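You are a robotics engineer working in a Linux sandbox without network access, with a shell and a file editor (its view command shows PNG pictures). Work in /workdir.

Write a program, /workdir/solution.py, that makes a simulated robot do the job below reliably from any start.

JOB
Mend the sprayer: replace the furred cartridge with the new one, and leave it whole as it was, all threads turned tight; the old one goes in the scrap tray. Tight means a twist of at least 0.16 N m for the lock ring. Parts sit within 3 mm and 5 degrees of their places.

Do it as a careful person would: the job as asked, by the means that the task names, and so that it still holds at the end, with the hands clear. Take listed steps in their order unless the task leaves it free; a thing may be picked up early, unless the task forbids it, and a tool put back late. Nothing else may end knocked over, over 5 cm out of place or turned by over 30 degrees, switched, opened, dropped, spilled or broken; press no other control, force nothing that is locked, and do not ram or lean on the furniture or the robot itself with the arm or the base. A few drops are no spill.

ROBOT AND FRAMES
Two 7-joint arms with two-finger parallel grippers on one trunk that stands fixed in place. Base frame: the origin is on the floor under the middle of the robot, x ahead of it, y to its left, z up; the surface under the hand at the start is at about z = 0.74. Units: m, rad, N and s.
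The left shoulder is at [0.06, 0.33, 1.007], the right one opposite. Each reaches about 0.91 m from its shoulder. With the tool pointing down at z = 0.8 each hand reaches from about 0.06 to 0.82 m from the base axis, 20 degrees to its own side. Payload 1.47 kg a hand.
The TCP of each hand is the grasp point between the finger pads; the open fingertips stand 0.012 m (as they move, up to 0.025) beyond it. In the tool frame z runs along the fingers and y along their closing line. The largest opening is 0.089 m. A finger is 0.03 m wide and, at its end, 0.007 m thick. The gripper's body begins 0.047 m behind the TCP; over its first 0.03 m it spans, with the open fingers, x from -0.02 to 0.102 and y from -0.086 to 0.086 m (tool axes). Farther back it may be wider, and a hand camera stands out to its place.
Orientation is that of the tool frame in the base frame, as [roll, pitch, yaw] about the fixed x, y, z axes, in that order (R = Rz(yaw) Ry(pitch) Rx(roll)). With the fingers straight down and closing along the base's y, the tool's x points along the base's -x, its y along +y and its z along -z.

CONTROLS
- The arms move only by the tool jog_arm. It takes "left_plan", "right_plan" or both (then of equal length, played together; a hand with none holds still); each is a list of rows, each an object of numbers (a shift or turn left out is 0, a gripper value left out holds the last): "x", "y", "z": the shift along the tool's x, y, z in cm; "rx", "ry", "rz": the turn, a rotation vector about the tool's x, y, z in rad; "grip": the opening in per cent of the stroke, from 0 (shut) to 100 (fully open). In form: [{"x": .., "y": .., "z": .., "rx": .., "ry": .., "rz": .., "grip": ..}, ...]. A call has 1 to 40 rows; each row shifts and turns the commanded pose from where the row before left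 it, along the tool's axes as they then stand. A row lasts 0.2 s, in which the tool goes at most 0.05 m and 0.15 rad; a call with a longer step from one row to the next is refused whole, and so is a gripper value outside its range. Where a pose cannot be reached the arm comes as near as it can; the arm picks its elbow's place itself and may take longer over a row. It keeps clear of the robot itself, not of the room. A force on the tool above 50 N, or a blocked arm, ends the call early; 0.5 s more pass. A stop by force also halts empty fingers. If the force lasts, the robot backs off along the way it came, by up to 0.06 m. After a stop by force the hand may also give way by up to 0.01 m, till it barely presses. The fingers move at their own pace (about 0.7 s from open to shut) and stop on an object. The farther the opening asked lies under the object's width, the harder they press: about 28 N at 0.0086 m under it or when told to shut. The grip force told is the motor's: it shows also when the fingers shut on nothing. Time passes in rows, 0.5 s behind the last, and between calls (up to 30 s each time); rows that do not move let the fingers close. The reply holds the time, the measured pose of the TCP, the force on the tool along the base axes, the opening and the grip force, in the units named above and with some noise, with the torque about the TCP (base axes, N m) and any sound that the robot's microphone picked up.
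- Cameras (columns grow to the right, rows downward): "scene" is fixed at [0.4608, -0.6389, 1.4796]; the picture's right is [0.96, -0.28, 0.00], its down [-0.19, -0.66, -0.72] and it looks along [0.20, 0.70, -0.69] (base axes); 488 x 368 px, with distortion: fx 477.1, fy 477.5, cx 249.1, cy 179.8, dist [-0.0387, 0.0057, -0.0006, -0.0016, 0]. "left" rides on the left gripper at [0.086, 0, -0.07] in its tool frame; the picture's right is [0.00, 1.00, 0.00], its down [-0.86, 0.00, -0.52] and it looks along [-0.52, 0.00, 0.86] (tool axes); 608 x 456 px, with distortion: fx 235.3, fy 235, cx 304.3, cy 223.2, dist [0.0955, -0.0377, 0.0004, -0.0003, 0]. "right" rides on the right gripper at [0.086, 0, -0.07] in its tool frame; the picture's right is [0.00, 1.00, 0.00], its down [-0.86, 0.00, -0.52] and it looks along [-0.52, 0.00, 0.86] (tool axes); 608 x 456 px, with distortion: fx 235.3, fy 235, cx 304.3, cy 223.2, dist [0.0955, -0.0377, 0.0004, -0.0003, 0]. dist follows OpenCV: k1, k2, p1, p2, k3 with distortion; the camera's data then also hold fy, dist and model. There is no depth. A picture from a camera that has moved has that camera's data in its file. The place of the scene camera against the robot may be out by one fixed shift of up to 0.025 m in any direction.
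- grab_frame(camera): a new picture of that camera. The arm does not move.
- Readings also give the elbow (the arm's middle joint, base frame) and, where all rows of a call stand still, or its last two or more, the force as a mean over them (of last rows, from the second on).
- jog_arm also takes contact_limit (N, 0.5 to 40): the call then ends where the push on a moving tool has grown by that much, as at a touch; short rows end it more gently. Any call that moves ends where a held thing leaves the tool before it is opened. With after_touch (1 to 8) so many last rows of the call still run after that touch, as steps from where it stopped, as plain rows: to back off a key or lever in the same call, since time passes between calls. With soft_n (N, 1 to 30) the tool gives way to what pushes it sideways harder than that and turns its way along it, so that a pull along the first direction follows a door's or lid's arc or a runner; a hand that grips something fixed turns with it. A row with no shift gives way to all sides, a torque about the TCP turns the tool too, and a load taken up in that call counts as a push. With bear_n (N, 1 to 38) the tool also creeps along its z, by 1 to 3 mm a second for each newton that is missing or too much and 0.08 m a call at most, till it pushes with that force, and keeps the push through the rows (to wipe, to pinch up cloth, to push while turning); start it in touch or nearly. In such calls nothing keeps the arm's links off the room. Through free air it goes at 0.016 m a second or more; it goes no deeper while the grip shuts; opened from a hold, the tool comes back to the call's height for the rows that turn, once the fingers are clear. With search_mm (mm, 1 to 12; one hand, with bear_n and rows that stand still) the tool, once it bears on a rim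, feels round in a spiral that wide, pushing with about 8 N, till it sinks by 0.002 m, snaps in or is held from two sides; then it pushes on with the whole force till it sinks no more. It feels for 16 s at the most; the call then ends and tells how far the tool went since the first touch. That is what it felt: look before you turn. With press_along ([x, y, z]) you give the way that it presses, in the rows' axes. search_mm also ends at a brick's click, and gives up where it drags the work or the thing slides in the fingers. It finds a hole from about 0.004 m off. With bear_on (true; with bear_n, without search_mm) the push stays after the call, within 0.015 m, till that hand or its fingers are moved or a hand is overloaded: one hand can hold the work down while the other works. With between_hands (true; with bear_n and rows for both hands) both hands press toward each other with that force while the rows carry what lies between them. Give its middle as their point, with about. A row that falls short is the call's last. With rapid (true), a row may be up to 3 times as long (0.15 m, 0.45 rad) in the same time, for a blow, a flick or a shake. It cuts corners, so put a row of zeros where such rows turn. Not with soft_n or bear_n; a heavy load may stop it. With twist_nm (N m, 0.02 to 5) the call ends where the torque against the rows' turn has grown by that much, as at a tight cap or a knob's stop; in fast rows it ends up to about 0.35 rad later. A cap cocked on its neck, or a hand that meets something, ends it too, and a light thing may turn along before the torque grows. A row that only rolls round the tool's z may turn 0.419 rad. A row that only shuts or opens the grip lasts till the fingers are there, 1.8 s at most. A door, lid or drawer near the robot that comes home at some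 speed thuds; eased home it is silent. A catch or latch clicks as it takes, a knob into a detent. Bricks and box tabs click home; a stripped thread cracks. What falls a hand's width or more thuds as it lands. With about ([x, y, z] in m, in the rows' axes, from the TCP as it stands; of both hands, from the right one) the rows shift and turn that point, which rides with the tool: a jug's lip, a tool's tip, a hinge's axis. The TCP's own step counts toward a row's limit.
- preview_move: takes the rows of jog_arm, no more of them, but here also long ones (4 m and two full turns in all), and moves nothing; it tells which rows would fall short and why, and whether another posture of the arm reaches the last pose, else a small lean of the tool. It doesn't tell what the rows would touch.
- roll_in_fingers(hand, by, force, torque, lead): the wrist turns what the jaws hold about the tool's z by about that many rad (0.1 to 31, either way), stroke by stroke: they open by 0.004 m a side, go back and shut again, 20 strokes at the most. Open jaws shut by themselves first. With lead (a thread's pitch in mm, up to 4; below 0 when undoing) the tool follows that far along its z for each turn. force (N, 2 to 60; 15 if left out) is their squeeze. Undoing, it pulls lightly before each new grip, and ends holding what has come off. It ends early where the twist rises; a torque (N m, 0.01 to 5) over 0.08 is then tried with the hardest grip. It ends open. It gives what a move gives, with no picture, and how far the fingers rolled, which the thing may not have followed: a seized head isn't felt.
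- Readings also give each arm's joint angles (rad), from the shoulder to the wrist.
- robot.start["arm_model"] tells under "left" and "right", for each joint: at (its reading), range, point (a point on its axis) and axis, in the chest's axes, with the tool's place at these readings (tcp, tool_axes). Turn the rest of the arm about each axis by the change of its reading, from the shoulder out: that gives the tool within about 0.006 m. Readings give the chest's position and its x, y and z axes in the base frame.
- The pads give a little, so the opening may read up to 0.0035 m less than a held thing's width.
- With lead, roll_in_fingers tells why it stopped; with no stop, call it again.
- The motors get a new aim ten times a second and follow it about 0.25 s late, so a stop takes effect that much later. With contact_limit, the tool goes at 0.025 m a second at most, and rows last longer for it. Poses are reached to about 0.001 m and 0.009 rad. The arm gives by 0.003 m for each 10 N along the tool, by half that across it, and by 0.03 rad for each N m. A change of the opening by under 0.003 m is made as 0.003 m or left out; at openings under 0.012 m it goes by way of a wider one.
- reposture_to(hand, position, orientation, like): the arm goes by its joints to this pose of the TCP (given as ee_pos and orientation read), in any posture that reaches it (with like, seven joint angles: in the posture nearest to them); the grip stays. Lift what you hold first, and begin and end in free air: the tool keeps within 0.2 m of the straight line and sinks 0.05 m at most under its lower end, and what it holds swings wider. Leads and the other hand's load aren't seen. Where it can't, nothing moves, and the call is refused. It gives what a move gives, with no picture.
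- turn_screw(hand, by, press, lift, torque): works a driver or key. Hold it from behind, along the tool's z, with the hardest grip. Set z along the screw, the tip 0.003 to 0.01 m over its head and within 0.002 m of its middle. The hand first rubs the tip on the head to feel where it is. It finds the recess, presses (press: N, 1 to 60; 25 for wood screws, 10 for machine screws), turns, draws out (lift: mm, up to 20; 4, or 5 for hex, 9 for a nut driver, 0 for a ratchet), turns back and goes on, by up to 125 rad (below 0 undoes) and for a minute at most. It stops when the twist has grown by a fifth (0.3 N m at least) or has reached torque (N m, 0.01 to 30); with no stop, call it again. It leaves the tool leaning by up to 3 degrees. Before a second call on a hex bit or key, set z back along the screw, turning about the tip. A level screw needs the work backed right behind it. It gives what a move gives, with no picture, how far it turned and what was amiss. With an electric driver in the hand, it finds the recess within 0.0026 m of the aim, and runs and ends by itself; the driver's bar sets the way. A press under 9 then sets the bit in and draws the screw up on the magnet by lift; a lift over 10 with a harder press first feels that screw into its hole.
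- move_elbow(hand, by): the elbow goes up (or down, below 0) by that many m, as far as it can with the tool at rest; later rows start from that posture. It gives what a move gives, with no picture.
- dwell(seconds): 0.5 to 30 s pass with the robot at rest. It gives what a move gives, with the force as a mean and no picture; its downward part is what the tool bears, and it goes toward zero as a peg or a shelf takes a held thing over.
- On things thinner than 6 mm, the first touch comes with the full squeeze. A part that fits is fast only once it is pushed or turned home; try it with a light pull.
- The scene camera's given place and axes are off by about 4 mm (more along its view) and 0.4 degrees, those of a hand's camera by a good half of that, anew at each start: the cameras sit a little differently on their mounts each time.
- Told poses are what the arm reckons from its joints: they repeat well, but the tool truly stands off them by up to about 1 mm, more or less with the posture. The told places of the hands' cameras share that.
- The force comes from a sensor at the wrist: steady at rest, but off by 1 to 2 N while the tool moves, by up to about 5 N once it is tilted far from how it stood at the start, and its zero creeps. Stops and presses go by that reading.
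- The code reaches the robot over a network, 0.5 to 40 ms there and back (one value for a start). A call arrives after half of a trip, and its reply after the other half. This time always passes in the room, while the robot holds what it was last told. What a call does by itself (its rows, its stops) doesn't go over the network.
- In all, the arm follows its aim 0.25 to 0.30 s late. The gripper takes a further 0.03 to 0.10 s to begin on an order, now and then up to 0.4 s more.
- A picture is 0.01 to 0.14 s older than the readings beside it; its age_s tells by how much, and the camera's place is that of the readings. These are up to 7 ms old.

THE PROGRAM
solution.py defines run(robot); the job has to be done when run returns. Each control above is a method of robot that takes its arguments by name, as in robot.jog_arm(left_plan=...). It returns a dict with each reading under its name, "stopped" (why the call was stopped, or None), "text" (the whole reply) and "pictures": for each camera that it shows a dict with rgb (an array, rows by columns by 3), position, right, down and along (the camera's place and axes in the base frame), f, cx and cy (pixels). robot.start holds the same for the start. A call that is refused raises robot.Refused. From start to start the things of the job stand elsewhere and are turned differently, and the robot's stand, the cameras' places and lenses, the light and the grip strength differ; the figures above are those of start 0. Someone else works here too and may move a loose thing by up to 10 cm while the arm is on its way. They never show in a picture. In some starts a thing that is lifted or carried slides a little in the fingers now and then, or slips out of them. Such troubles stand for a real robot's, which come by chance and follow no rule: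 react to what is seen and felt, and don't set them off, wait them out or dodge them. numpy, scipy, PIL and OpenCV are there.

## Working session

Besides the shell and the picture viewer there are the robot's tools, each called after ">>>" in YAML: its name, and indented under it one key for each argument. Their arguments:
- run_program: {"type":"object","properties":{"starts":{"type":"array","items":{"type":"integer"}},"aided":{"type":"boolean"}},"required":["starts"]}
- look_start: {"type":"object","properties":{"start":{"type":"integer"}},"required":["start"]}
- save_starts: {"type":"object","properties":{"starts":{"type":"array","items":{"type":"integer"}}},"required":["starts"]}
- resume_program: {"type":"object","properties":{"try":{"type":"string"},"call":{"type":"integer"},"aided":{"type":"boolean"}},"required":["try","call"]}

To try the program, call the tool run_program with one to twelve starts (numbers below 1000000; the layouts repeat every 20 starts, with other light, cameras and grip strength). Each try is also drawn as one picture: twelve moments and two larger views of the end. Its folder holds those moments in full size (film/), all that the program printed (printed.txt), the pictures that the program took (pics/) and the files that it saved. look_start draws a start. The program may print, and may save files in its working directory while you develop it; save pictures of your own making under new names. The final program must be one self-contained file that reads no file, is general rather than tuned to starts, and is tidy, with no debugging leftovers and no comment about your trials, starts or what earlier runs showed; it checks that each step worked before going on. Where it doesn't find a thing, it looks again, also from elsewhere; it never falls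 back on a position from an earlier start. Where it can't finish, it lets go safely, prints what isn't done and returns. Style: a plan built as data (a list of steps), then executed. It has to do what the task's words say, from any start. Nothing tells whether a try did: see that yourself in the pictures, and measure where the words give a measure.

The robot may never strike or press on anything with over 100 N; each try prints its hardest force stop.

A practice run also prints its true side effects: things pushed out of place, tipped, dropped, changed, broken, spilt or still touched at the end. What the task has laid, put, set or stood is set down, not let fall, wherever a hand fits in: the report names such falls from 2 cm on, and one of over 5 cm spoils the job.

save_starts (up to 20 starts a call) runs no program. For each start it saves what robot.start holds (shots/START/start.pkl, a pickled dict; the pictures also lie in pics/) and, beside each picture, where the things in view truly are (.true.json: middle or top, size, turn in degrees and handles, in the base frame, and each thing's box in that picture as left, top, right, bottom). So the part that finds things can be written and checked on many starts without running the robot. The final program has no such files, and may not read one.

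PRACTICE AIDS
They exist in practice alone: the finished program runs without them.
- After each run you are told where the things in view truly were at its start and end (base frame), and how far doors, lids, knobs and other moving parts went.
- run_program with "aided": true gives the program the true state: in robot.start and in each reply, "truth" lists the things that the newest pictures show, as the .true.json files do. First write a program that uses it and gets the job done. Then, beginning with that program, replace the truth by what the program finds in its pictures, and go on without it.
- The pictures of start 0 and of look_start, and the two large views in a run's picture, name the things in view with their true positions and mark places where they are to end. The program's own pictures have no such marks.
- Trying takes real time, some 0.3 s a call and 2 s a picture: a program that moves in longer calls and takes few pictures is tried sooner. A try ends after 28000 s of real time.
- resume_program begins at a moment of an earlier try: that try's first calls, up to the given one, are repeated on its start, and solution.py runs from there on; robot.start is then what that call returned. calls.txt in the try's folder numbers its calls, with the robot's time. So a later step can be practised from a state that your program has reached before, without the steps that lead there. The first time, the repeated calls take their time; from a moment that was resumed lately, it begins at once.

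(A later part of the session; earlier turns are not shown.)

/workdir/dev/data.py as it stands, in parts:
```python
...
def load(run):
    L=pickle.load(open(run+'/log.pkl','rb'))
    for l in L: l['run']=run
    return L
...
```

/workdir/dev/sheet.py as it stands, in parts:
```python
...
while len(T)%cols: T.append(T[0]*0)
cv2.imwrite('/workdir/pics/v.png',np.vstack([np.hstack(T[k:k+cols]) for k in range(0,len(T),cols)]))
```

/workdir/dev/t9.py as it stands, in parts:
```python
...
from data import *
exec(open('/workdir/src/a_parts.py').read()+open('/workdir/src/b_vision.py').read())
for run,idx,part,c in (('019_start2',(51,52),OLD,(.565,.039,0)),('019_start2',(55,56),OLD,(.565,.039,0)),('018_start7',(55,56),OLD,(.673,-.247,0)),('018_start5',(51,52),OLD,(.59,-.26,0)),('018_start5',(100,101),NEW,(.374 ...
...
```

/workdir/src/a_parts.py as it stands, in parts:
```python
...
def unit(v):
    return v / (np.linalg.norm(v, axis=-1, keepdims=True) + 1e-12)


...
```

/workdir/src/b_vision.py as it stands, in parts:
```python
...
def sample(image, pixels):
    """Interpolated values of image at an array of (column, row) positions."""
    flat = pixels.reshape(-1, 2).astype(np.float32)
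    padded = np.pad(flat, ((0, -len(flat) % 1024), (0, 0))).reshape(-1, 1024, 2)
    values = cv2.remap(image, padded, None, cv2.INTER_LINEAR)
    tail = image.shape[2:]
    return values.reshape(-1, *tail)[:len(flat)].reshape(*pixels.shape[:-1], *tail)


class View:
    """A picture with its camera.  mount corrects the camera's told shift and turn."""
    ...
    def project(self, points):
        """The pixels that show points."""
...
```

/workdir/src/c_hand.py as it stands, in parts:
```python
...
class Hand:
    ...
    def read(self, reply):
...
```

>>> run_program:
  starts: [200,201,202,203,204,205,206,207,208,209]

```text
start 200: the program ran to its end; ended at 899 s after 552 calls; force stops 0; side effects: none; picture: runs/033_start200/film.png
truly, at the start (base frame, m): new cartridge middle [0.518, 0.165, 0.764], turned -97.0 degrees; spray rose middle [0.62, 0.03, 0.84], turned -90.0 degrees; lock ring middle [0.62, 0.03, 0.827], turned -90.0 degrees; rubber bumper middle [0.62, 0.03, 0.84], turned -90.0 degrees; spray scrap top [0.64, -0.21, 0.744], turned -90.0 degrees; white parts tray middle [0.593, 0.236, 0.746], turned -97.0 degrees; scrap tray middle [0.64, -0.21, 0.755], turned -90.0 degrees
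truly, at the end (base frame, m): spray rose middle [0.62, 0.03, 0.84], turned -93.0 degrees; lock ring middle [0.62, 0.03, 0.827], turned 26.0 degrees; rubber bumper middle [0.62, 0.03, 0.84], turned -86.0 degrees; furred cartridge middle [0.64, -0.207, 0.764], turned -110.0 degrees; spray scrap top [0.64, -0.21, 0.744], turned -90.0 degrees; white parts tray middle [0.593, 0.236, 0.746], turned -97.0 degrees; scrap tray middle [0.64, -0.21, 0.755], turned -90.0 degrees
  the fingers missed the spray rose; trying again
The sprayer is mended.

start 201: the program ran to its end; ended at 802 s after 469 calls; force stops 0; side effects: none; picture: runs/033_start201/film.png
truly, at the start (base frame, m): new cartridge middle [0.5, 0.196, 0.764], turned -79.0 degrees; spray rose middle [0.62, 0.03, 0.84], turned -90.0 degrees; lock ring middle [0.62, 0.03, 0.827], turned -90.0 degrees; rubber bumper middle [0.62, 0.03, 0.84], turned -90.0 degrees; spray scrap top [0.64, -0.21, 0.744], turned -90.0 degrees; white parts tray middle [0.548, 0.287, 0.746], turned -79.0 degrees; scrap tray middle [0.64, -0.21, 0.755], turned -90.0 degrees
truly, at the end (base frame, m): spray rose middle [0.62, 0.03, 0.84], turned -90.0 degrees; lock ring middle [0.62, 0.03, 0.827], turned 28.0 degrees; rubber bumper middle [0.62, 0.03, 0.84], turned -87.0 degrees; furred cartridge middle [0.641, -0.209, 0.764], turned -110.0 degrees; spray scrap top [0.64, -0.21, 0.744], turned -90.0 degrees; white parts tray middle [0.548, 0.287, 0.746], turned -79.0 degrees; scrap tray middle [0.64, -0.21, 0.755], turned -90.0 degrees
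The sprayer is mended.

start 202: the program ran to its end; ended at 732 s after 452 calls; force stops 0; side effects: none; picture: runs/033_start202/film.png
truly, at the start (base frame, m): new cartridge middle [0.516, 0.375, 0.764], turned -81.0 degrees; spray rose middle [0.57, 0.18, 0.84], turned -90.0 degrees; lock ring middle [0.57, 0.18, 0.827], turned -90.0 degrees; rubber bumper middle [0.57, 0.18, 0.84], turned -90.0 degrees; spray scrap top [0.59, -0.06, 0.744], turned -90.0 degrees; white parts tray middle [0.568, 0.463, 0.746], turned -81.0 degrees; scrap tray middle [0.59, -0.06, 0.755], turned -90.0 degrees
truly, at the end (base frame, m): spray rose middle [0.57, 0.18, 0.84], turned -91.0 degrees; lock ring middle [0.57, 0.18, 0.827], turned 26.0 degrees; rubber bumper middle [0.57, 0.18, 0.84], turned -87.0 degrees; furred cartridge middle [0.592, -0.06, 0.764], turned -112.0 degrees; spray scrap top [0.59, -0.06, 0.744], turned -90.0 degrees; white parts tray middle [0.568, 0.463, 0.746], turned -81.0 degrees
The sprayer is mended.

start 203: the program ran to its end; ended at 748 s after 470 calls; force stops 0; side effects: none; picture: runs/033_start203/film.png
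truly, at the start (base frame, m): new cartridge middle [0.52, 0.203, 0.764], turned -84.0 degrees; spray rose middle [0.62, 0.08, 0.84], turned -90.0 degrees; lock ring middle [0.62, 0.08, 0.827], turned -90.0 degrees; rubber bumper middle [0.62, 0.08, 0.84], turned -90.0 degrees; spray scrap top [0.64, -0.16, 0.744], turned -90.0 degrees; scrap tray middle [0.64, -0.16, 0.755], turned -90.0 degrees; white parts tray middle [0.577, 0.289, 0.746], turned -84.0 degrees
truly, at the end (base frame, m): spray rose middle [0.62, 0.08, 0.84], turned -91.0 degrees; lock ring middle [0.62, 0.08, 0.827], turned 24.0 degrees; rubber bumper middle [0.62, 0.08, 0.84], turned -91.0 degrees; furred cartridge middle [0.64, -0.159, 0.764], turned -110.0 degrees; spray scrap top [0.64, -0.16, 0.744], turned -90.0 degrees; white parts tray middle [0.577, 0.289, 0.746], turned -84.0 degrees
The sprayer is mended.

start 204: the program ran to its end; ended at 795 s after 502 calls; force stops 0; side effects: none; picture: runs/033_start204/film.png
truly, at the start (base frame, m): new cartridge middle [0.54, 0.255, 0.764], turned -71.0 degrees; spray rose middle [0.57, 0.13, 0.84], turned -90.0 degrees; lock ring middle [0.57, 0.13, 0.827], turned -90.0 degrees; rubber bumper middle [0.57, 0.13, 0.84], turned -90.0 degrees; spray scrap top [0.59, -0.11, 0.744], turned -90.0 degrees; scrap tray middle [0.59, -0.11, 0.755], turned -90.0 degrees; white parts tray middle [0.576, 0.352, 0.746], turned -71.0 degrees
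truly, at the end (base frame, m): spray rose middle [0.57, 0.131, 0.84], turned -91.0 degrees; lock ring middle [0.57, 0.13, 0.827], turned 24.0 degrees; rubber bumper middle [0.57, 0.13, 0.84], turned -84.0 degrees; furred cartridge middle [0.593, -0.109, 0.764], turned -116.0 degrees; spray scrap top [0.59, -0.11, 0.744], turned -90.0 degrees; white parts tray middle [0.576, 0.352, 0.746], turned -71.0 degrees
  the fingers missed the rubber bumper; trying again
The sprayer is mended.

start 205: the program ran to its end; ended at 835 s after 507 calls; force stops 0; side effects: none; picture: runs/033_start205/film.png
truly, at the start (base frame, m): new cartridge middle [0.507, 0.114, 0.764], turned -83.0 degrees; spray rose middle [0.57, -0.02, 0.84], turned -90.0 degrees; lock ring middle [0.57, -0.02, 0.827], turned -90.0 degrees; rubber bumper middle [0.57, -0.02, 0.84], turned -90.0 degrees; spray scrap top [0.59, -0.26, 0.744], turned -90.0 degrees; scrap tray middle [0.59, -0.26, 0.755], turned -90.0 degrees; white parts tray middle [0.562, 0.201, 0.746], turned -83.0 degrees
truly, at the end (base frame, m): spray rose middle [0.571, -0.019, 0.84], turned -90.0 degrees; lock ring middle [0.57, -0.02, 0.827], turned 25.0 degrees; rubber bumper middle [0.57, -0.02, 0.84], turned -94.0 degrees; furred cartridge middle [0.59, -0.262, 0.764], turned -114.0 degrees; spray scrap top [0.59, -0.26, 0.744], turned -90.0 degrees; scrap tray middle [0.59, -0.26, 0.755], turned -90.0 degrees; white parts tray middle [0.562, 0.201, 0.746], turned -83.0 degrees
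  the rubber bumper doesn't go in; trying again
The sprayer is mended.

start 206: the program ran to its end; ended at 765 s after 466 calls; force stops 0; side effects: none; picture: runs/033_start206/film.png
truly, at the start (base frame, m): new cartridge middle [0.549, 0.204, 0.764], turned -109.0 degrees; spray rose middle [0.62, 0.03, 0.84], turned -90.0 degrees; lock ring middle [0.62, 0.03, 0.827], turned -90.0 degrees; rubber bumper middle [0.62, 0.03, 0.84], turned -90.0 degrees; spray scrap top [0.64, -0.21, 0.744], turned -90.0 degrees; white parts tray middle [0.637, 0.258, 0.746], turned -109.0 degrees
truly, at the end (base frame, m): spray rose middle [0.62, 0.03, 0.84], turned -90.0 degrees; lock ring middle [0.62, 0.03, 0.827], turned 23.0 degrees; rubber bumper middle [0.62, 0.03, 0.84], turned -90.0 degrees; furred cartridge middle [0.64, -0.211, 0.764], turned -111.0 degrees; spray scrap top [0.64, -0.21, 0.744], turned -90.0 degrees; white parts tray middle [0.637, 0.258, 0.746], turned -109.0 degrees; scrap tray middle [0.64, -0.21, 0.755], turned -90.0 degrees
The sprayer is mended.

start 207: the program ran to its end; ended at 797 s after 508 calls; force stops 0; side effects: none; picture: runs/033_start207/film.png
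truly, at the start (base frame, m): new cartridge middle [0.613, 0.191, 0.764], turned -114.0 degrees; spray rose middle [0.67, -0.02, 0.84], turned -90.0 degrees; lock ring middle [0.67, -0.02, 0.827], turned -90.0 degrees; rubber bumper middle [0.67, -0.02, 0.84], turned -90.0 degrees; spray scrap top [0.69, -0.26, 0.744], turned -90.0 degrees; white parts tray middle [0.704, 0.238, 0.746], turned -114.0 degrees
truly, at the end (base frame, m): swirl ring middle [0.67, -0.02, 0.829], turned -90.0 degrees; spray rose middle [0.67, -0.02, 0.84], turned -91.0 degrees; lock ring middle [0.67, -0.02, 0.827], turned 24.0 degrees; rubber bumper middle [0.67, -0.02, 0.84], turned -89.0 degrees; furred cartridge middle [0.689, -0.26, 0.764], turned -110.0 degrees; spray scrap top [0.69, -0.26, 0.744], turned -90.0 degrees
  the fingers came down on something by the lock ring; trying again
The sprayer is mended.

start 208: the program ran to its end; ended at 861 s after 546 calls; force stops 0; side effects: none; picture: runs/033_start208/film.png
truly, at the start (base frame, m): new cartridge middle [0.417, 0.209, 0.764], turned -110.0 degrees; spray rose middle [0.57, 0.03, 0.84], turned -90.0 degrees; lock ring middle [0.57, 0.03, 0.827], turned -90.0 degrees; rubber bumper middle [0.57, 0.03, 0.84], turned -90.0 degrees; spray scrap top [0.59, -0.21, 0.744], turned -90.0 degrees; white parts tray middle [0.505, 0.262, 0.746], turned -110.0 degrees; scrap tray middle [0.59, -0.21, 0.755], turned -90.0 degrees
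truly, at the end (base frame, m): spray rose middle [0.57, 0.03, 0.84], turned -83.0 degrees; lock ring middle [0.57, 0.03, 0.827], turned 28.0 degrees; rubber bumper middle [0.57, 0.03, 0.84], turned -88.0 degrees; furred cartridge middle [0.591, -0.211, 0.764], turned -112.0 degrees; spray scrap top [0.59, -0.21, 0.744], turned -90.0 degrees; white parts tray middle [0.505, 0.262, 0.746], turned -110.0 degrees; scrap tray middle [0.59, -0.21, 0.755], turned -90.0 degrees
  the furred cartridge slipped out of the fingers; trying again
  the right hand can't take the furred cartridge; trying again
The sprayer is mended.

start 209: the program ran to its end; ended at 757 s after 474 calls; force stops 0; side effects: none; picture: runs/033_start209/film.png
truly, at the start (base frame, m): new cartridge middle [0.545, 0.18, 0.764], turned -90.0 degrees; spray rose middle [0.57, -0.02, 0.84], turned -90.0 degrees; lock ring middle [0.57, -0.02, 0.827], turned -90.0 degrees; rubber bumper middle [0.57, -0.02, 0.84], turned -90.0 degrees; spray scrap top [0.59, -0.26, 0.744], turned -90.0 degrees; white parts tray middle [0.61, 0.26, 0.746], turned -90.0 degrees; scrap tray middle [0.59, -0.26, 0.755], turned -90.0 degrees
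truly, at the end (base frame, m): spray rose middle [0.57, -0.02, 0.84], turned -89.0 degrees; lock ring middle [0.57, -0.02, 0.827], turned 26.0 degrees; rubber bumper middle [0.57, -0.02, 0.84], turned -88.0 degrees; furred cartridge middle [0.59, -0.259, 0.764], turned -114.0 degrees; spray scrap top [0.59, -0.26, 0.744], turned -90.0 degrees; scrap tray middle [0.59, -0.26, 0.755], turned -90.0 degrees; white parts tray middle [0.61, 0.26, 0.746], turned -90.0 degrees
The sprayer is mended.
```

```bash
cd /workdir && cat > dev/heads.py <<'EOF'
# per start: crops round the head from the last picture of each close look in which its look has changed
import sys,glob,json,os,cv2,numpy as np
exec(open('/workdir/src/a_parts.py').read()+open('/workdir/src/b_vision.py').read())
HEADS={0:(.62,.03),1:(.62,.03),2:(.57,.18),3:(.62,.08),4:(.57,.13),5:(.57,-.02),6:(.62,.03),7:(.67,-.02),8:(.57,.03),9:(.57,-.02),10:(.57,.08),11:(.57,-.02),12:(.62,.08),13:(.62,.03),14:(.62,.03),15:(.57,.03),16:(.57,.13),17:(.67,.08),18:(.57,.08),19:(.57,.13)}
rows=[]; N=int(sys.argv[2])
for run in sorted(glob.glob(f'/workdir/runs/{sys.argv[1]}')):
    n=int(run.split('start')[1]); head=np.array([*HEADS[n%20],0.825]); T=[]
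    for f in sorted(glob.glob(run+'/pics/*.json'),key=lambda f:int(os.path.basename(f).split('_')[0])):
        if 'scene' in f: continue
        j=json.load(open(f)); j['position']=np.array(j['position']); along=np.array(j['along']); d=head-j['position']
        if not (0.07<np.linalg.norm(d[:2])<0.1 and -0.15<d[2]<-0.12 and unit(d)@along>0.99): continue
        im=cv2.imread(f[:-5]+'.png'); j['rgb']=im; c=View(j,np.zeros(6)).project(head).astype(int); s=60
        im=cv2.resize(np.clip((im[c[1]-s:c[1]+s,c[0]-s:c[0]+s]/255.)**0.75*280,0,255).astype('uint8'),(120,120)); cv2.putText(im,'%d %s'%(n,os.path.basename(f)[:3]),(2,11),0,0.38,(0,255,255),1); T.append(im)
    T=T[-N:]; rows.append(np.hstack([T[0]*0]*(N-len(T))+T))
cv2.imwrite('/workdir/pics/v.png',np.vstack(rows))
EOF
python3 dev/heads.py '033_start*' 12
```

```text
(no output)
```

View /workdir/pics/v.png

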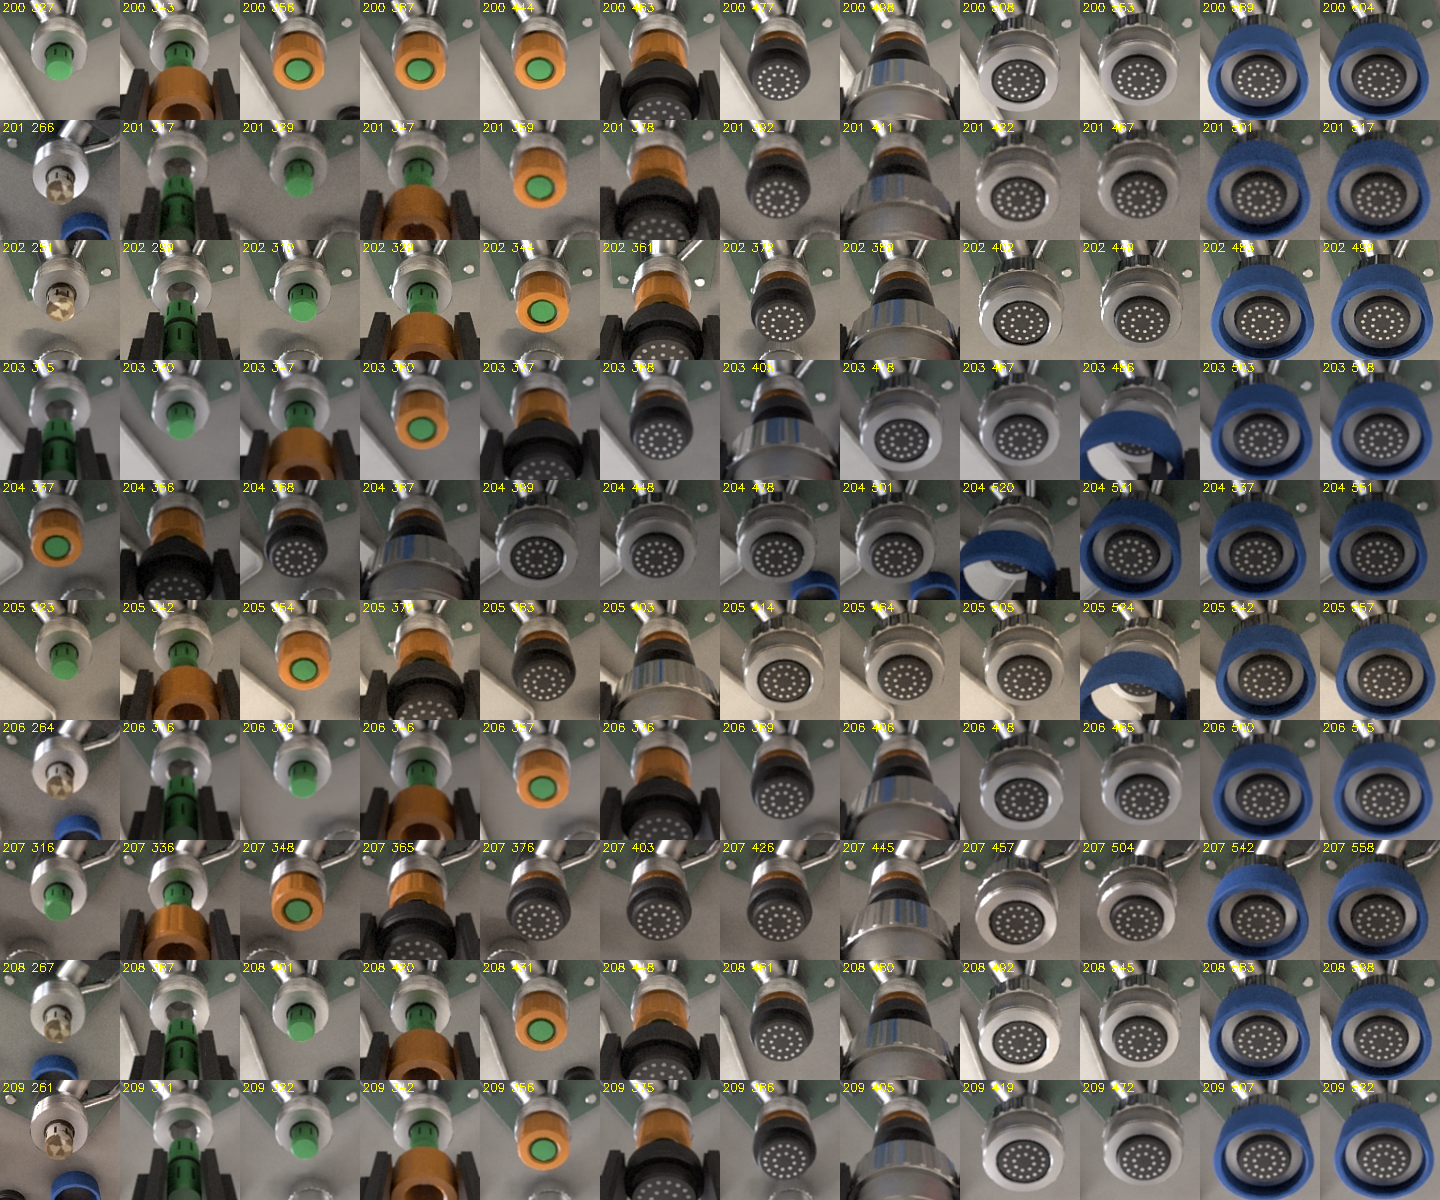

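>>> run_program:
  starts: [210,211,212,213,214,215,216,217,218,219]

```text
start 210: the program ran to its end; ended at 813 s after 516 calls; force stops 0; side effects: none; picture: runs/034_start210/film.png
truly, at the start (base frame, m): new cartridge middle [0.577, 0.262, 0.764], turned -83.0 degrees; spray rose middle [0.57, 0.08, 0.84], turned -90.0 degrees; lock ring middle [0.57, 0.08, 0.827], turned -90.0 degrees; rubber bumper middle [0.57, 0.08, 0.84], turned -90.0 degrees; spray scrap top [0.59, -0.16, 0.744], turned -90.0 degrees; scrap tray middle [0.59, -0.16, 0.755], turned -90.0 degrees
truly, at the end (base frame, m): spray rose middle [0.57, 0.08, 0.84], turned -92.0 degrees; lock ring middle [0.57, 0.08, 0.827], turned 27.0 degrees; rubber bumper middle [0.57, 0.08, 0.84], turned -88.0 degrees; furred cartridge middle [0.593, -0.159, 0.764], turned -111.0 degrees; spray scrap top [0.59, -0.16, 0.744], turned -90.0 degrees; white parts tray middle [0.632, 0.35, 0.746], turned -83.0 degrees; scrap tray middle [0.59, -0.16, 0.755], turned -90.0 degrees
  the fingers missed the swirl ring; trying again
The sprayer is mended.

start 211: the program ran to its end; ended at 774 s after 469 calls; force stops 0; side effects: none; picture: runs/034_start211/film.png
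truly, at the start (base frame, m): new cartridge middle [0.514, 0.161, 0.764], turned -71.0 degrees; spray rose middle [0.57, -0.02, 0.84], turned -90.0 degrees; lock ring middle [0.57, -0.02, 0.827], turned -90.0 degrees; rubber bumper middle [0.57, -0.02, 0.84], turned -90.0 degrees; spray scrap top [0.59, -0.26, 0.744], turned -90.0 degrees; white parts tray middle [0.549, 0.258, 0.746], turned -71.0 degrees; scrap tray middle [0.59, -0.26, 0.755], turned -90.0 degrees
truly, at the end (base frame, m): spray rose middle [0.571, -0.02, 0.84], turned -91.0 degrees; lock ring middle [0.57, -0.02, 0.827], turned 26.0 degrees; rubber bumper middle [0.57, -0.02, 0.84], turned -89.0 degrees; furred cartridge middle [0.591, -0.259, 0.764], turned -113.0 degrees; spray scrap top [0.59, -0.26, 0.744], turned -90.0 degrees; white parts tray middle [0.549, 0.258, 0.746], turned -71.0 degrees; scrap tray middle [0.59, -0.26, 0.755], turned -90.0 degrees
The sprayer is mended.

start 212: the program ran to its end; ended at 869 s after 519 calls; force stops 0; side effects: none; picture: runs/034_start212/film.png
truly, at the start (base frame, m): new cartridge middle [0.52, 0.26, 0.764], turned -82.0 degrees; spray rose middle [0.62, 0.08, 0.84], turned -90.0 degrees; lock ring middle [0.62, 0.08, 0.827], turned -90.0 degrees; rubber bumper middle [0.62, 0.08, 0.84], turned -90.0 degrees; spray scrap top [0.64, -0.16, 0.744], turned -90.0 degrees; scrap tray middle [0.64, -0.16, 0.755], turned -90.0 degrees
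truly, at the end (base frame, m): spray rose middle [0.62, 0.08, 0.84], turned -90.0 degrees; lock ring middle [0.62, 0.08, 0.827], turned 25.0 degrees; rubber bumper middle [0.62, 0.08, 0.84], turned -87.0 degrees; furred cartridge middle [0.64, -0.16, 0.764], turned -108.0 degrees; spray scrap top [0.64, -0.16, 0.744], turned -90.0 degrees; white parts tray middle [0.573, 0.349, 0.746], turned -82.0 degrees
  the fingers missed the swirl ring; trying again
The sprayer is mended.

start 213: the program ran to its end; ended at 772 s after 467 calls; force stops 0; side effects: none; picture: runs/034_start213/film.png
truly, at the start (base frame, m): new cartridge middle [0.514, 0.242, 0.764], turned -112.0 degrees; spray rose middle [0.62, 0.03, 0.84], turned -90.0 degrees; lock ring middle [0.62, 0.03, 0.827], turned -90.0 degrees; rubber bumper middle [0.62, 0.03, 0.84], turned -90.0 degrees; spray scrap top [0.64, -0.21, 0.744], turned -90.0 degrees; scrap tray middle [0.64, -0.21, 0.755], turned -90.0 degrees; white parts tray middle [0.604, 0.292, 0.746], turned -112.0 degrees
truly, at the end (base frame, m): spray rose middle [0.62, 0.03, 0.84], turned -90.0 degrees; lock ring middle [0.62, 0.03, 0.827], turned 24.0 degrees; rubber bumper middle [0.62, 0.03, 0.84], turned -86.0 degrees; furred cartridge middle [0.64, -0.21, 0.764], turned -117.0 degrees; spray scrap top [0.64, -0.21, 0.744], turned -90.0 degrees; white parts tray middle [0.604, 0.292, 0.746], turned -112.0 degrees; scrap tray middle [0.64, -0.21, 0.755], turned -90.0 degrees
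The sprayer is mended.

start 214: the program ran to its end; ended at 789 s after 476 calls; force stops 0; side effects: none; picture: runs/034_start214/film.png
truly, at the start (base frame, m): new cartridge middle [0.48, 0.184, 0.764], turned -92.0 degrees; spray rose middle [0.62, 0.03, 0.84], turned -90.0 degrees; lock ring middle [0.62, 0.03, 0.827], turned -90.0 degrees; rubber bumper middle [0.62, 0.03, 0.84], turned -90.0 degrees; spray scrap top [0.64, -0.21, 0.744], turned -90.0 degrees; scrap tray middle [0.64, -0.21, 0.755], turned -90.0 degrees; white parts tray middle [0.548, 0.261, 0.746], turned -92.0 degrees
truly, at the end (base frame, m): spray rose middle [0.62, 0.031, 0.84], turned -88.0 degrees; lock ring middle [0.62, 0.03, 0.827], turned 24.0 degrees; rubber bumper middle [0.62, 0.03, 0.84], turned -90.0 degrees; furred cartridge middle [0.642, -0.21, 0.764], turned -119.0 degrees; spray scrap top [0.64, -0.21, 0.744], turned -90.0 degrees; white parts tray middle [0.548, 0.261, 0.746], turned -92.0 degrees; scrap tray middle [0.64, -0.21, 0.755], turned -90.0 degrees
The sprayer is mended.

start 215: the program ran to its end; ended at 976 s after 598 calls; force stops 0; side effects: none; picture: runs/034_start215/film.png
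truly, at the start (base frame, m): new cartridge middle [0.445, 0.202, 0.764], turned -103.0 degrees; spray rose middle [0.57, 0.03, 0.84], turned -90.0 degrees; lock ring middle [0.57, 0.03, 0.827], turned -90.0 degrees; rubber bumper middle [0.57, 0.03, 0.84], turned -90.0 degrees; spray scrap top [0.59, -0.21, 0.744], turned -90.0 degrees; scrap tray middle [0.59, -0.21, 0.755], turned -90.0 degrees; white parts tray middle [0.526, 0.266, 0.746], turned -103.0 degrees
truly, at the end (base frame, m): spray rose middle [0.57, 0.03, 0.84], turned -90.0 degrees; lock ring middle [0.57, 0.03, 0.827], turned -13.0 degrees; rubber bumper middle [0.57, 0.03, 0.84], turned -89.0 degrees; furred cartridge middle [0.59, -0.207, 0.764], turned -112.0 degrees; spray scrap top [0.59, -0.21, 0.744], turned -90.0 degrees; white parts tray middle [0.526, 0.266, 0.746], turned -103.0 degrees; scrap tray middle [0.59, -0.21, 0.755], turned -90.0 degrees
  the lock ring slipped out of the fingers; trying again
The sprayer is mended.

start 216: the program ran to its end; ended at 872 s after 540 calls; force stops 0; side effects: none; picture: runs/034_start216/film.png
truly, at the start (base frame, m): new cartridge middle [0.539, 0.316, 0.764], turned -100.0 degrees; spray rose middle [0.57, 0.13, 0.84], turned -90.0 degrees; lock ring middle [0.57, 0.13, 0.827], turned -90.0 degrees; rubber bumper middle [0.57, 0.13, 0.84], turned -90.0 degrees; spray scrap top [0.59, -0.11, 0.744], turned -90.0 degrees; scrap tray middle [0.59, -0.11, 0.755], turned -90.0 degrees
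truly, at the end (base frame, m): spray rose middle [0.57, 0.13, 0.84], turned -101.0 degrees; lock ring middle [0.57, 0.13, 0.827], turned 24.0 degrees; rubber bumper middle [0.57, 0.13, 0.84], turned -84.0 degrees; furred cartridge middle [0.592, -0.11, 0.764], turned -109.0 degrees; spray scrap top [0.59, -0.11, 0.744], turned -90.0 degrees; white parts tray middle [0.617, 0.383, 0.746], turned -100.0 degrees
  the fingers missed the spray rose; trying again
The sprayer is mended.

start 217: the program ran to its end; ended at 785 s after 467 calls; force stops 0; side effects: none; picture: runs/034_start217/film.png
truly, at the start (base frame, m): new cartridge middle [0.624, 0.247, 0.764], turned -100.0 degrees; spray rose middle [0.67, 0.08, 0.84], turned -90.0 degrees; lock ring middle [0.67, 0.08, 0.827], turned -90.0 degrees; rubber bumper middle [0.67, 0.08, 0.84], turned -90.0 degrees; spray scrap top [0.69, -0.16, 0.744], turned -90.0 degrees
truly, at the end (base frame, m): spray rose middle [0.67, 0.08, 0.84], turned -90.0 degrees; lock ring middle [0.67, 0.08, 0.827], turned 20.0 degrees; rubber bumper middle [0.67, 0.08, 0.84], turned -92.0 degrees; furred cartridge middle [0.692, -0.161, 0.764], turned -109.0 degrees; spray scrap top [0.69, -0.16, 0.744], turned -90.0 degrees; white parts tray middle [0.701, 0.314, 0.746], turned -100.0 degrees
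The sprayer is mended.

start 218: the program ran to its end; ended at 814 s after 496 calls; force stops 0; side effects: none; picture: runs/034_start218/film.png
truly, at the start (base frame, m): new cartridge middle [0.432, 0.256, 0.764], turned -110.0 degrees; spray rose middle [0.57, 0.08, 0.84], turned -90.0 degrees; lock ring middle [0.57, 0.08, 0.827], turned -90.0 degrees; rubber bumper middle [0.57, 0.08, 0.84], turned -90.0 degrees; spray scrap top [0.59, -0.16, 0.744], turned -90.0 degrees; scrap tray middle [0.59, -0.16, 0.755], turned -90.0 degrees; white parts tray middle [0.52, 0.31, 0.746], turned -110.0 degrees
truly, at the end (base frame, m): spray rose middle [0.57, 0.08, 0.84], turned -90.0 degrees; lock ring middle [0.57, 0.08, 0.827], turned 12.0 degrees; rubber bumper middle [0.57, 0.08, 0.84], turned -85.0 degrees; furred cartridge middle [0.59, -0.159, 0.764], turned -106.0 degrees; spray scrap top [0.59, -0.16, 0.744], turned -90.0 degrees; white parts tray middle [0.52, 0.31, 0.746], turned -110.0 degrees; scrap tray middle [0.59, -0.16, 0.755], turned -90.0 degrees
  the lock ring slipped out of the fingers; trying again
The sprayer is mended.

start 219: the program ran to its end; ended at 754 s after 462 calls; force stops 0; side effects: none; picture: runs/034_start219/film.png
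truly, at the start (base frame, m): new cartridge middle [0.471, 0.226, 0.764], turned -79.0 degrees; spray rose middle [0.57, 0.13, 0.84], turned -90.0 degrees; lock ring middle [0.57, 0.13, 0.827], turned -90.0 degrees; rubber bumper middle [0.57, 0.13, 0.84], turned -90.0 degrees; spray scrap top [0.59, -0.11, 0.744], turned -90.0 degrees; white parts tray middle [0.521, 0.317, 0.746], turned -79.0 degrees; scrap tray middle [0.59, -0.11, 0.755], turned -90.0 degrees
truly, at the end (base frame, m): spray rose middle [0.57, 0.13, 0.84], turned -92.0 degrees; lock ring middle [0.57, 0.13, 0.827], turned 24.0 degrees; rubber bumper middle [0.57, 0.13, 0.84], turned -88.0 degrees; furred cartridge middle [0.588, -0.11, 0.764], turned -111.0 degrees; spray scrap top [0.59, -0.11, 0.744], turned -90.0 degrees; white parts tray middle [0.521, 0.317, 0.746], turned -79.0 degrees
The sprayer is mended.
```

```bash
cd /workdir && python3 dev/heads.py '034_start*' 12 && python3 -c "
import cv2; im=cv2.imread('pics/v.png'); cv2.imwrite('pics/heads34.png',cv2.resize(im,None,fx=0.75,fy=0.75,interpolation=cv2.INTER_AREA))"
cat > dev/missed.py <<'EOF'
import glob,os,cv2,numpy as np,json
rows=[]
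for run in ('033_start200','033_start204','033_start207','034_start210','034_start212','034_start216'):
    calls=[l.split() for l in open(f'runs/{run}/calls.txt') if l[0].isdigit()]
    d=[i for i,c in enumerate(calls) if c[-1]=='dwell'][0]
    k=sum(c[-1]=='grab_frame' for c in calls[:d])
    fs=[f for f in sorted(glob.glob(f'runs/{run}/pics/*.png'),key=lambda f:int(os.path.basename(f).split('_')[0])) if not os.path.basename(f).startswith('000')]
    T=[]
    for f in (fs[k-1],fs[k+2]):
        im=cv2.resize(np.clip((cv2.imread(f)/255.)**0.8*270,0,255).astype('uint8'),(304,228),interpolation=cv2.INTER_AREA); cv2.putText(im,run[-3:]+(' before',' after')[len(T)],(3,14),0,0.5,(0,255,255),1); T.append(im)
    rows.append(np.hstack(T))
cv2.imwrite('pics/missed.png',np.vstack([np.hstack(rows[i:i+2]) for i in (0,2,4)]))
EOF
python3 dev/missed.py; cmp solution.py runs/034_start219/solution.py && cmp solution.py runs/033_start200/solution.py && echo same
```

```text
same
```

View /workdir/pics/heads34.png

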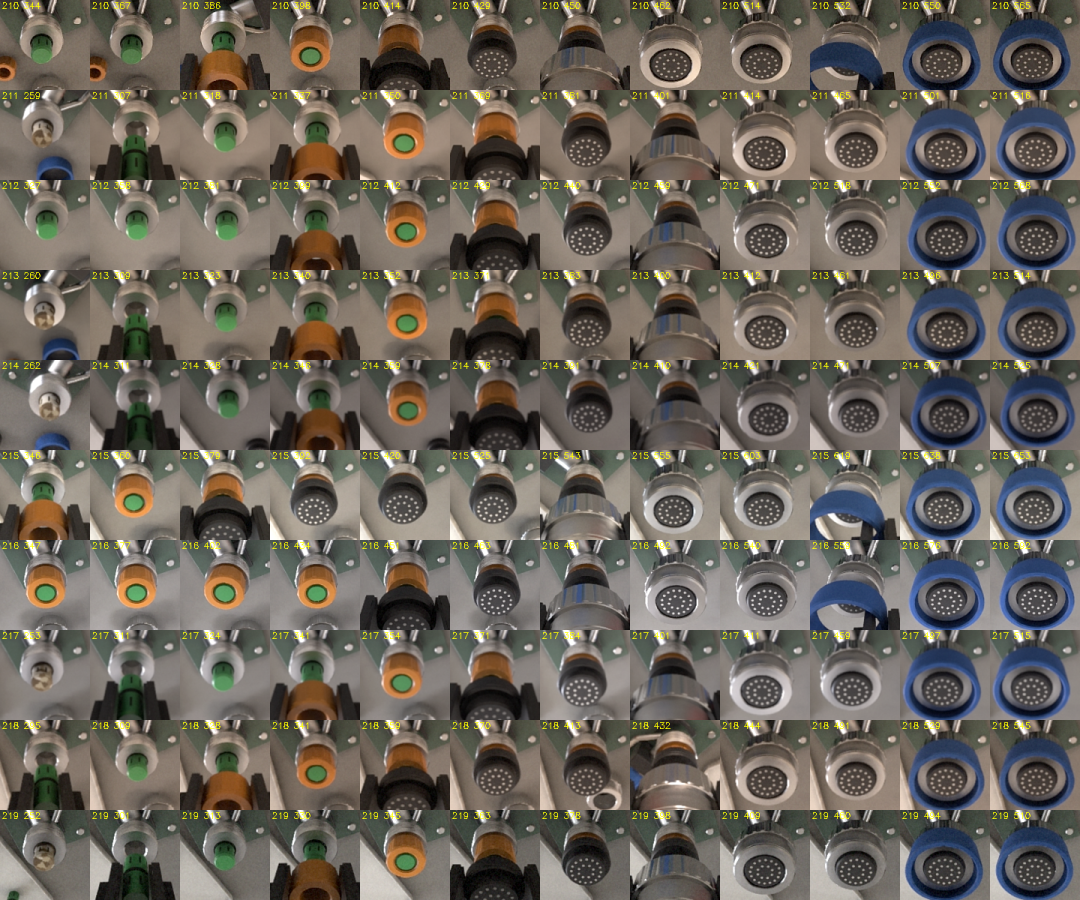

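View /workdir/pics/missed.png

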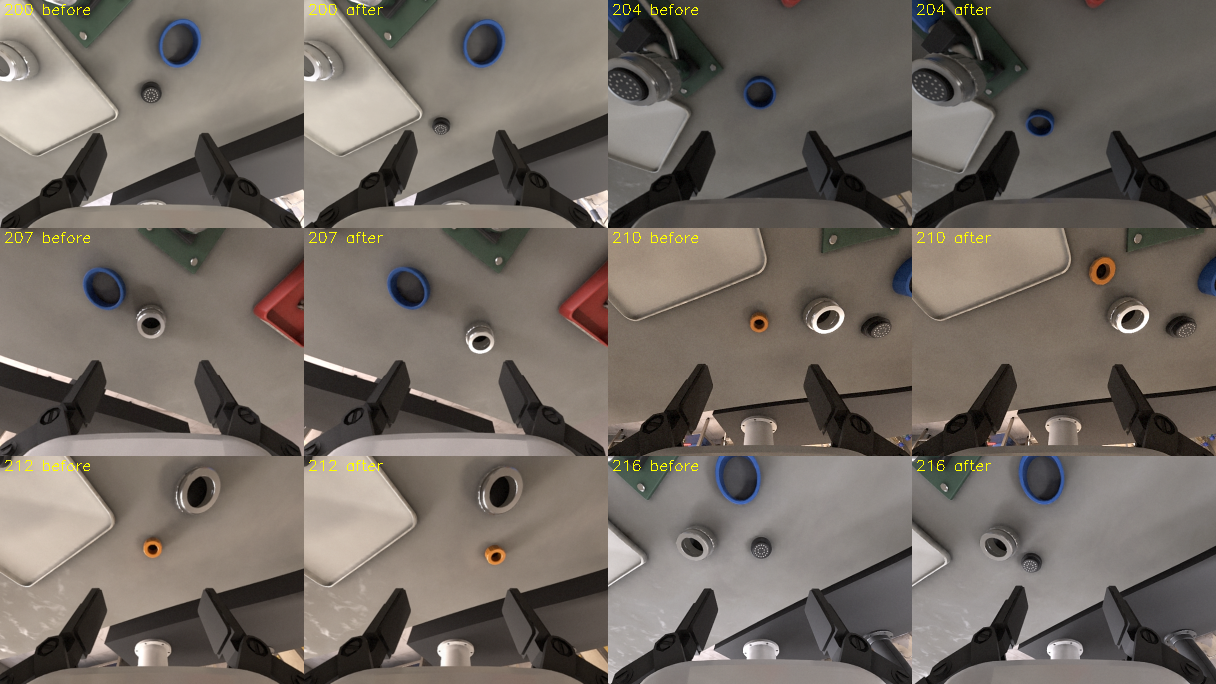

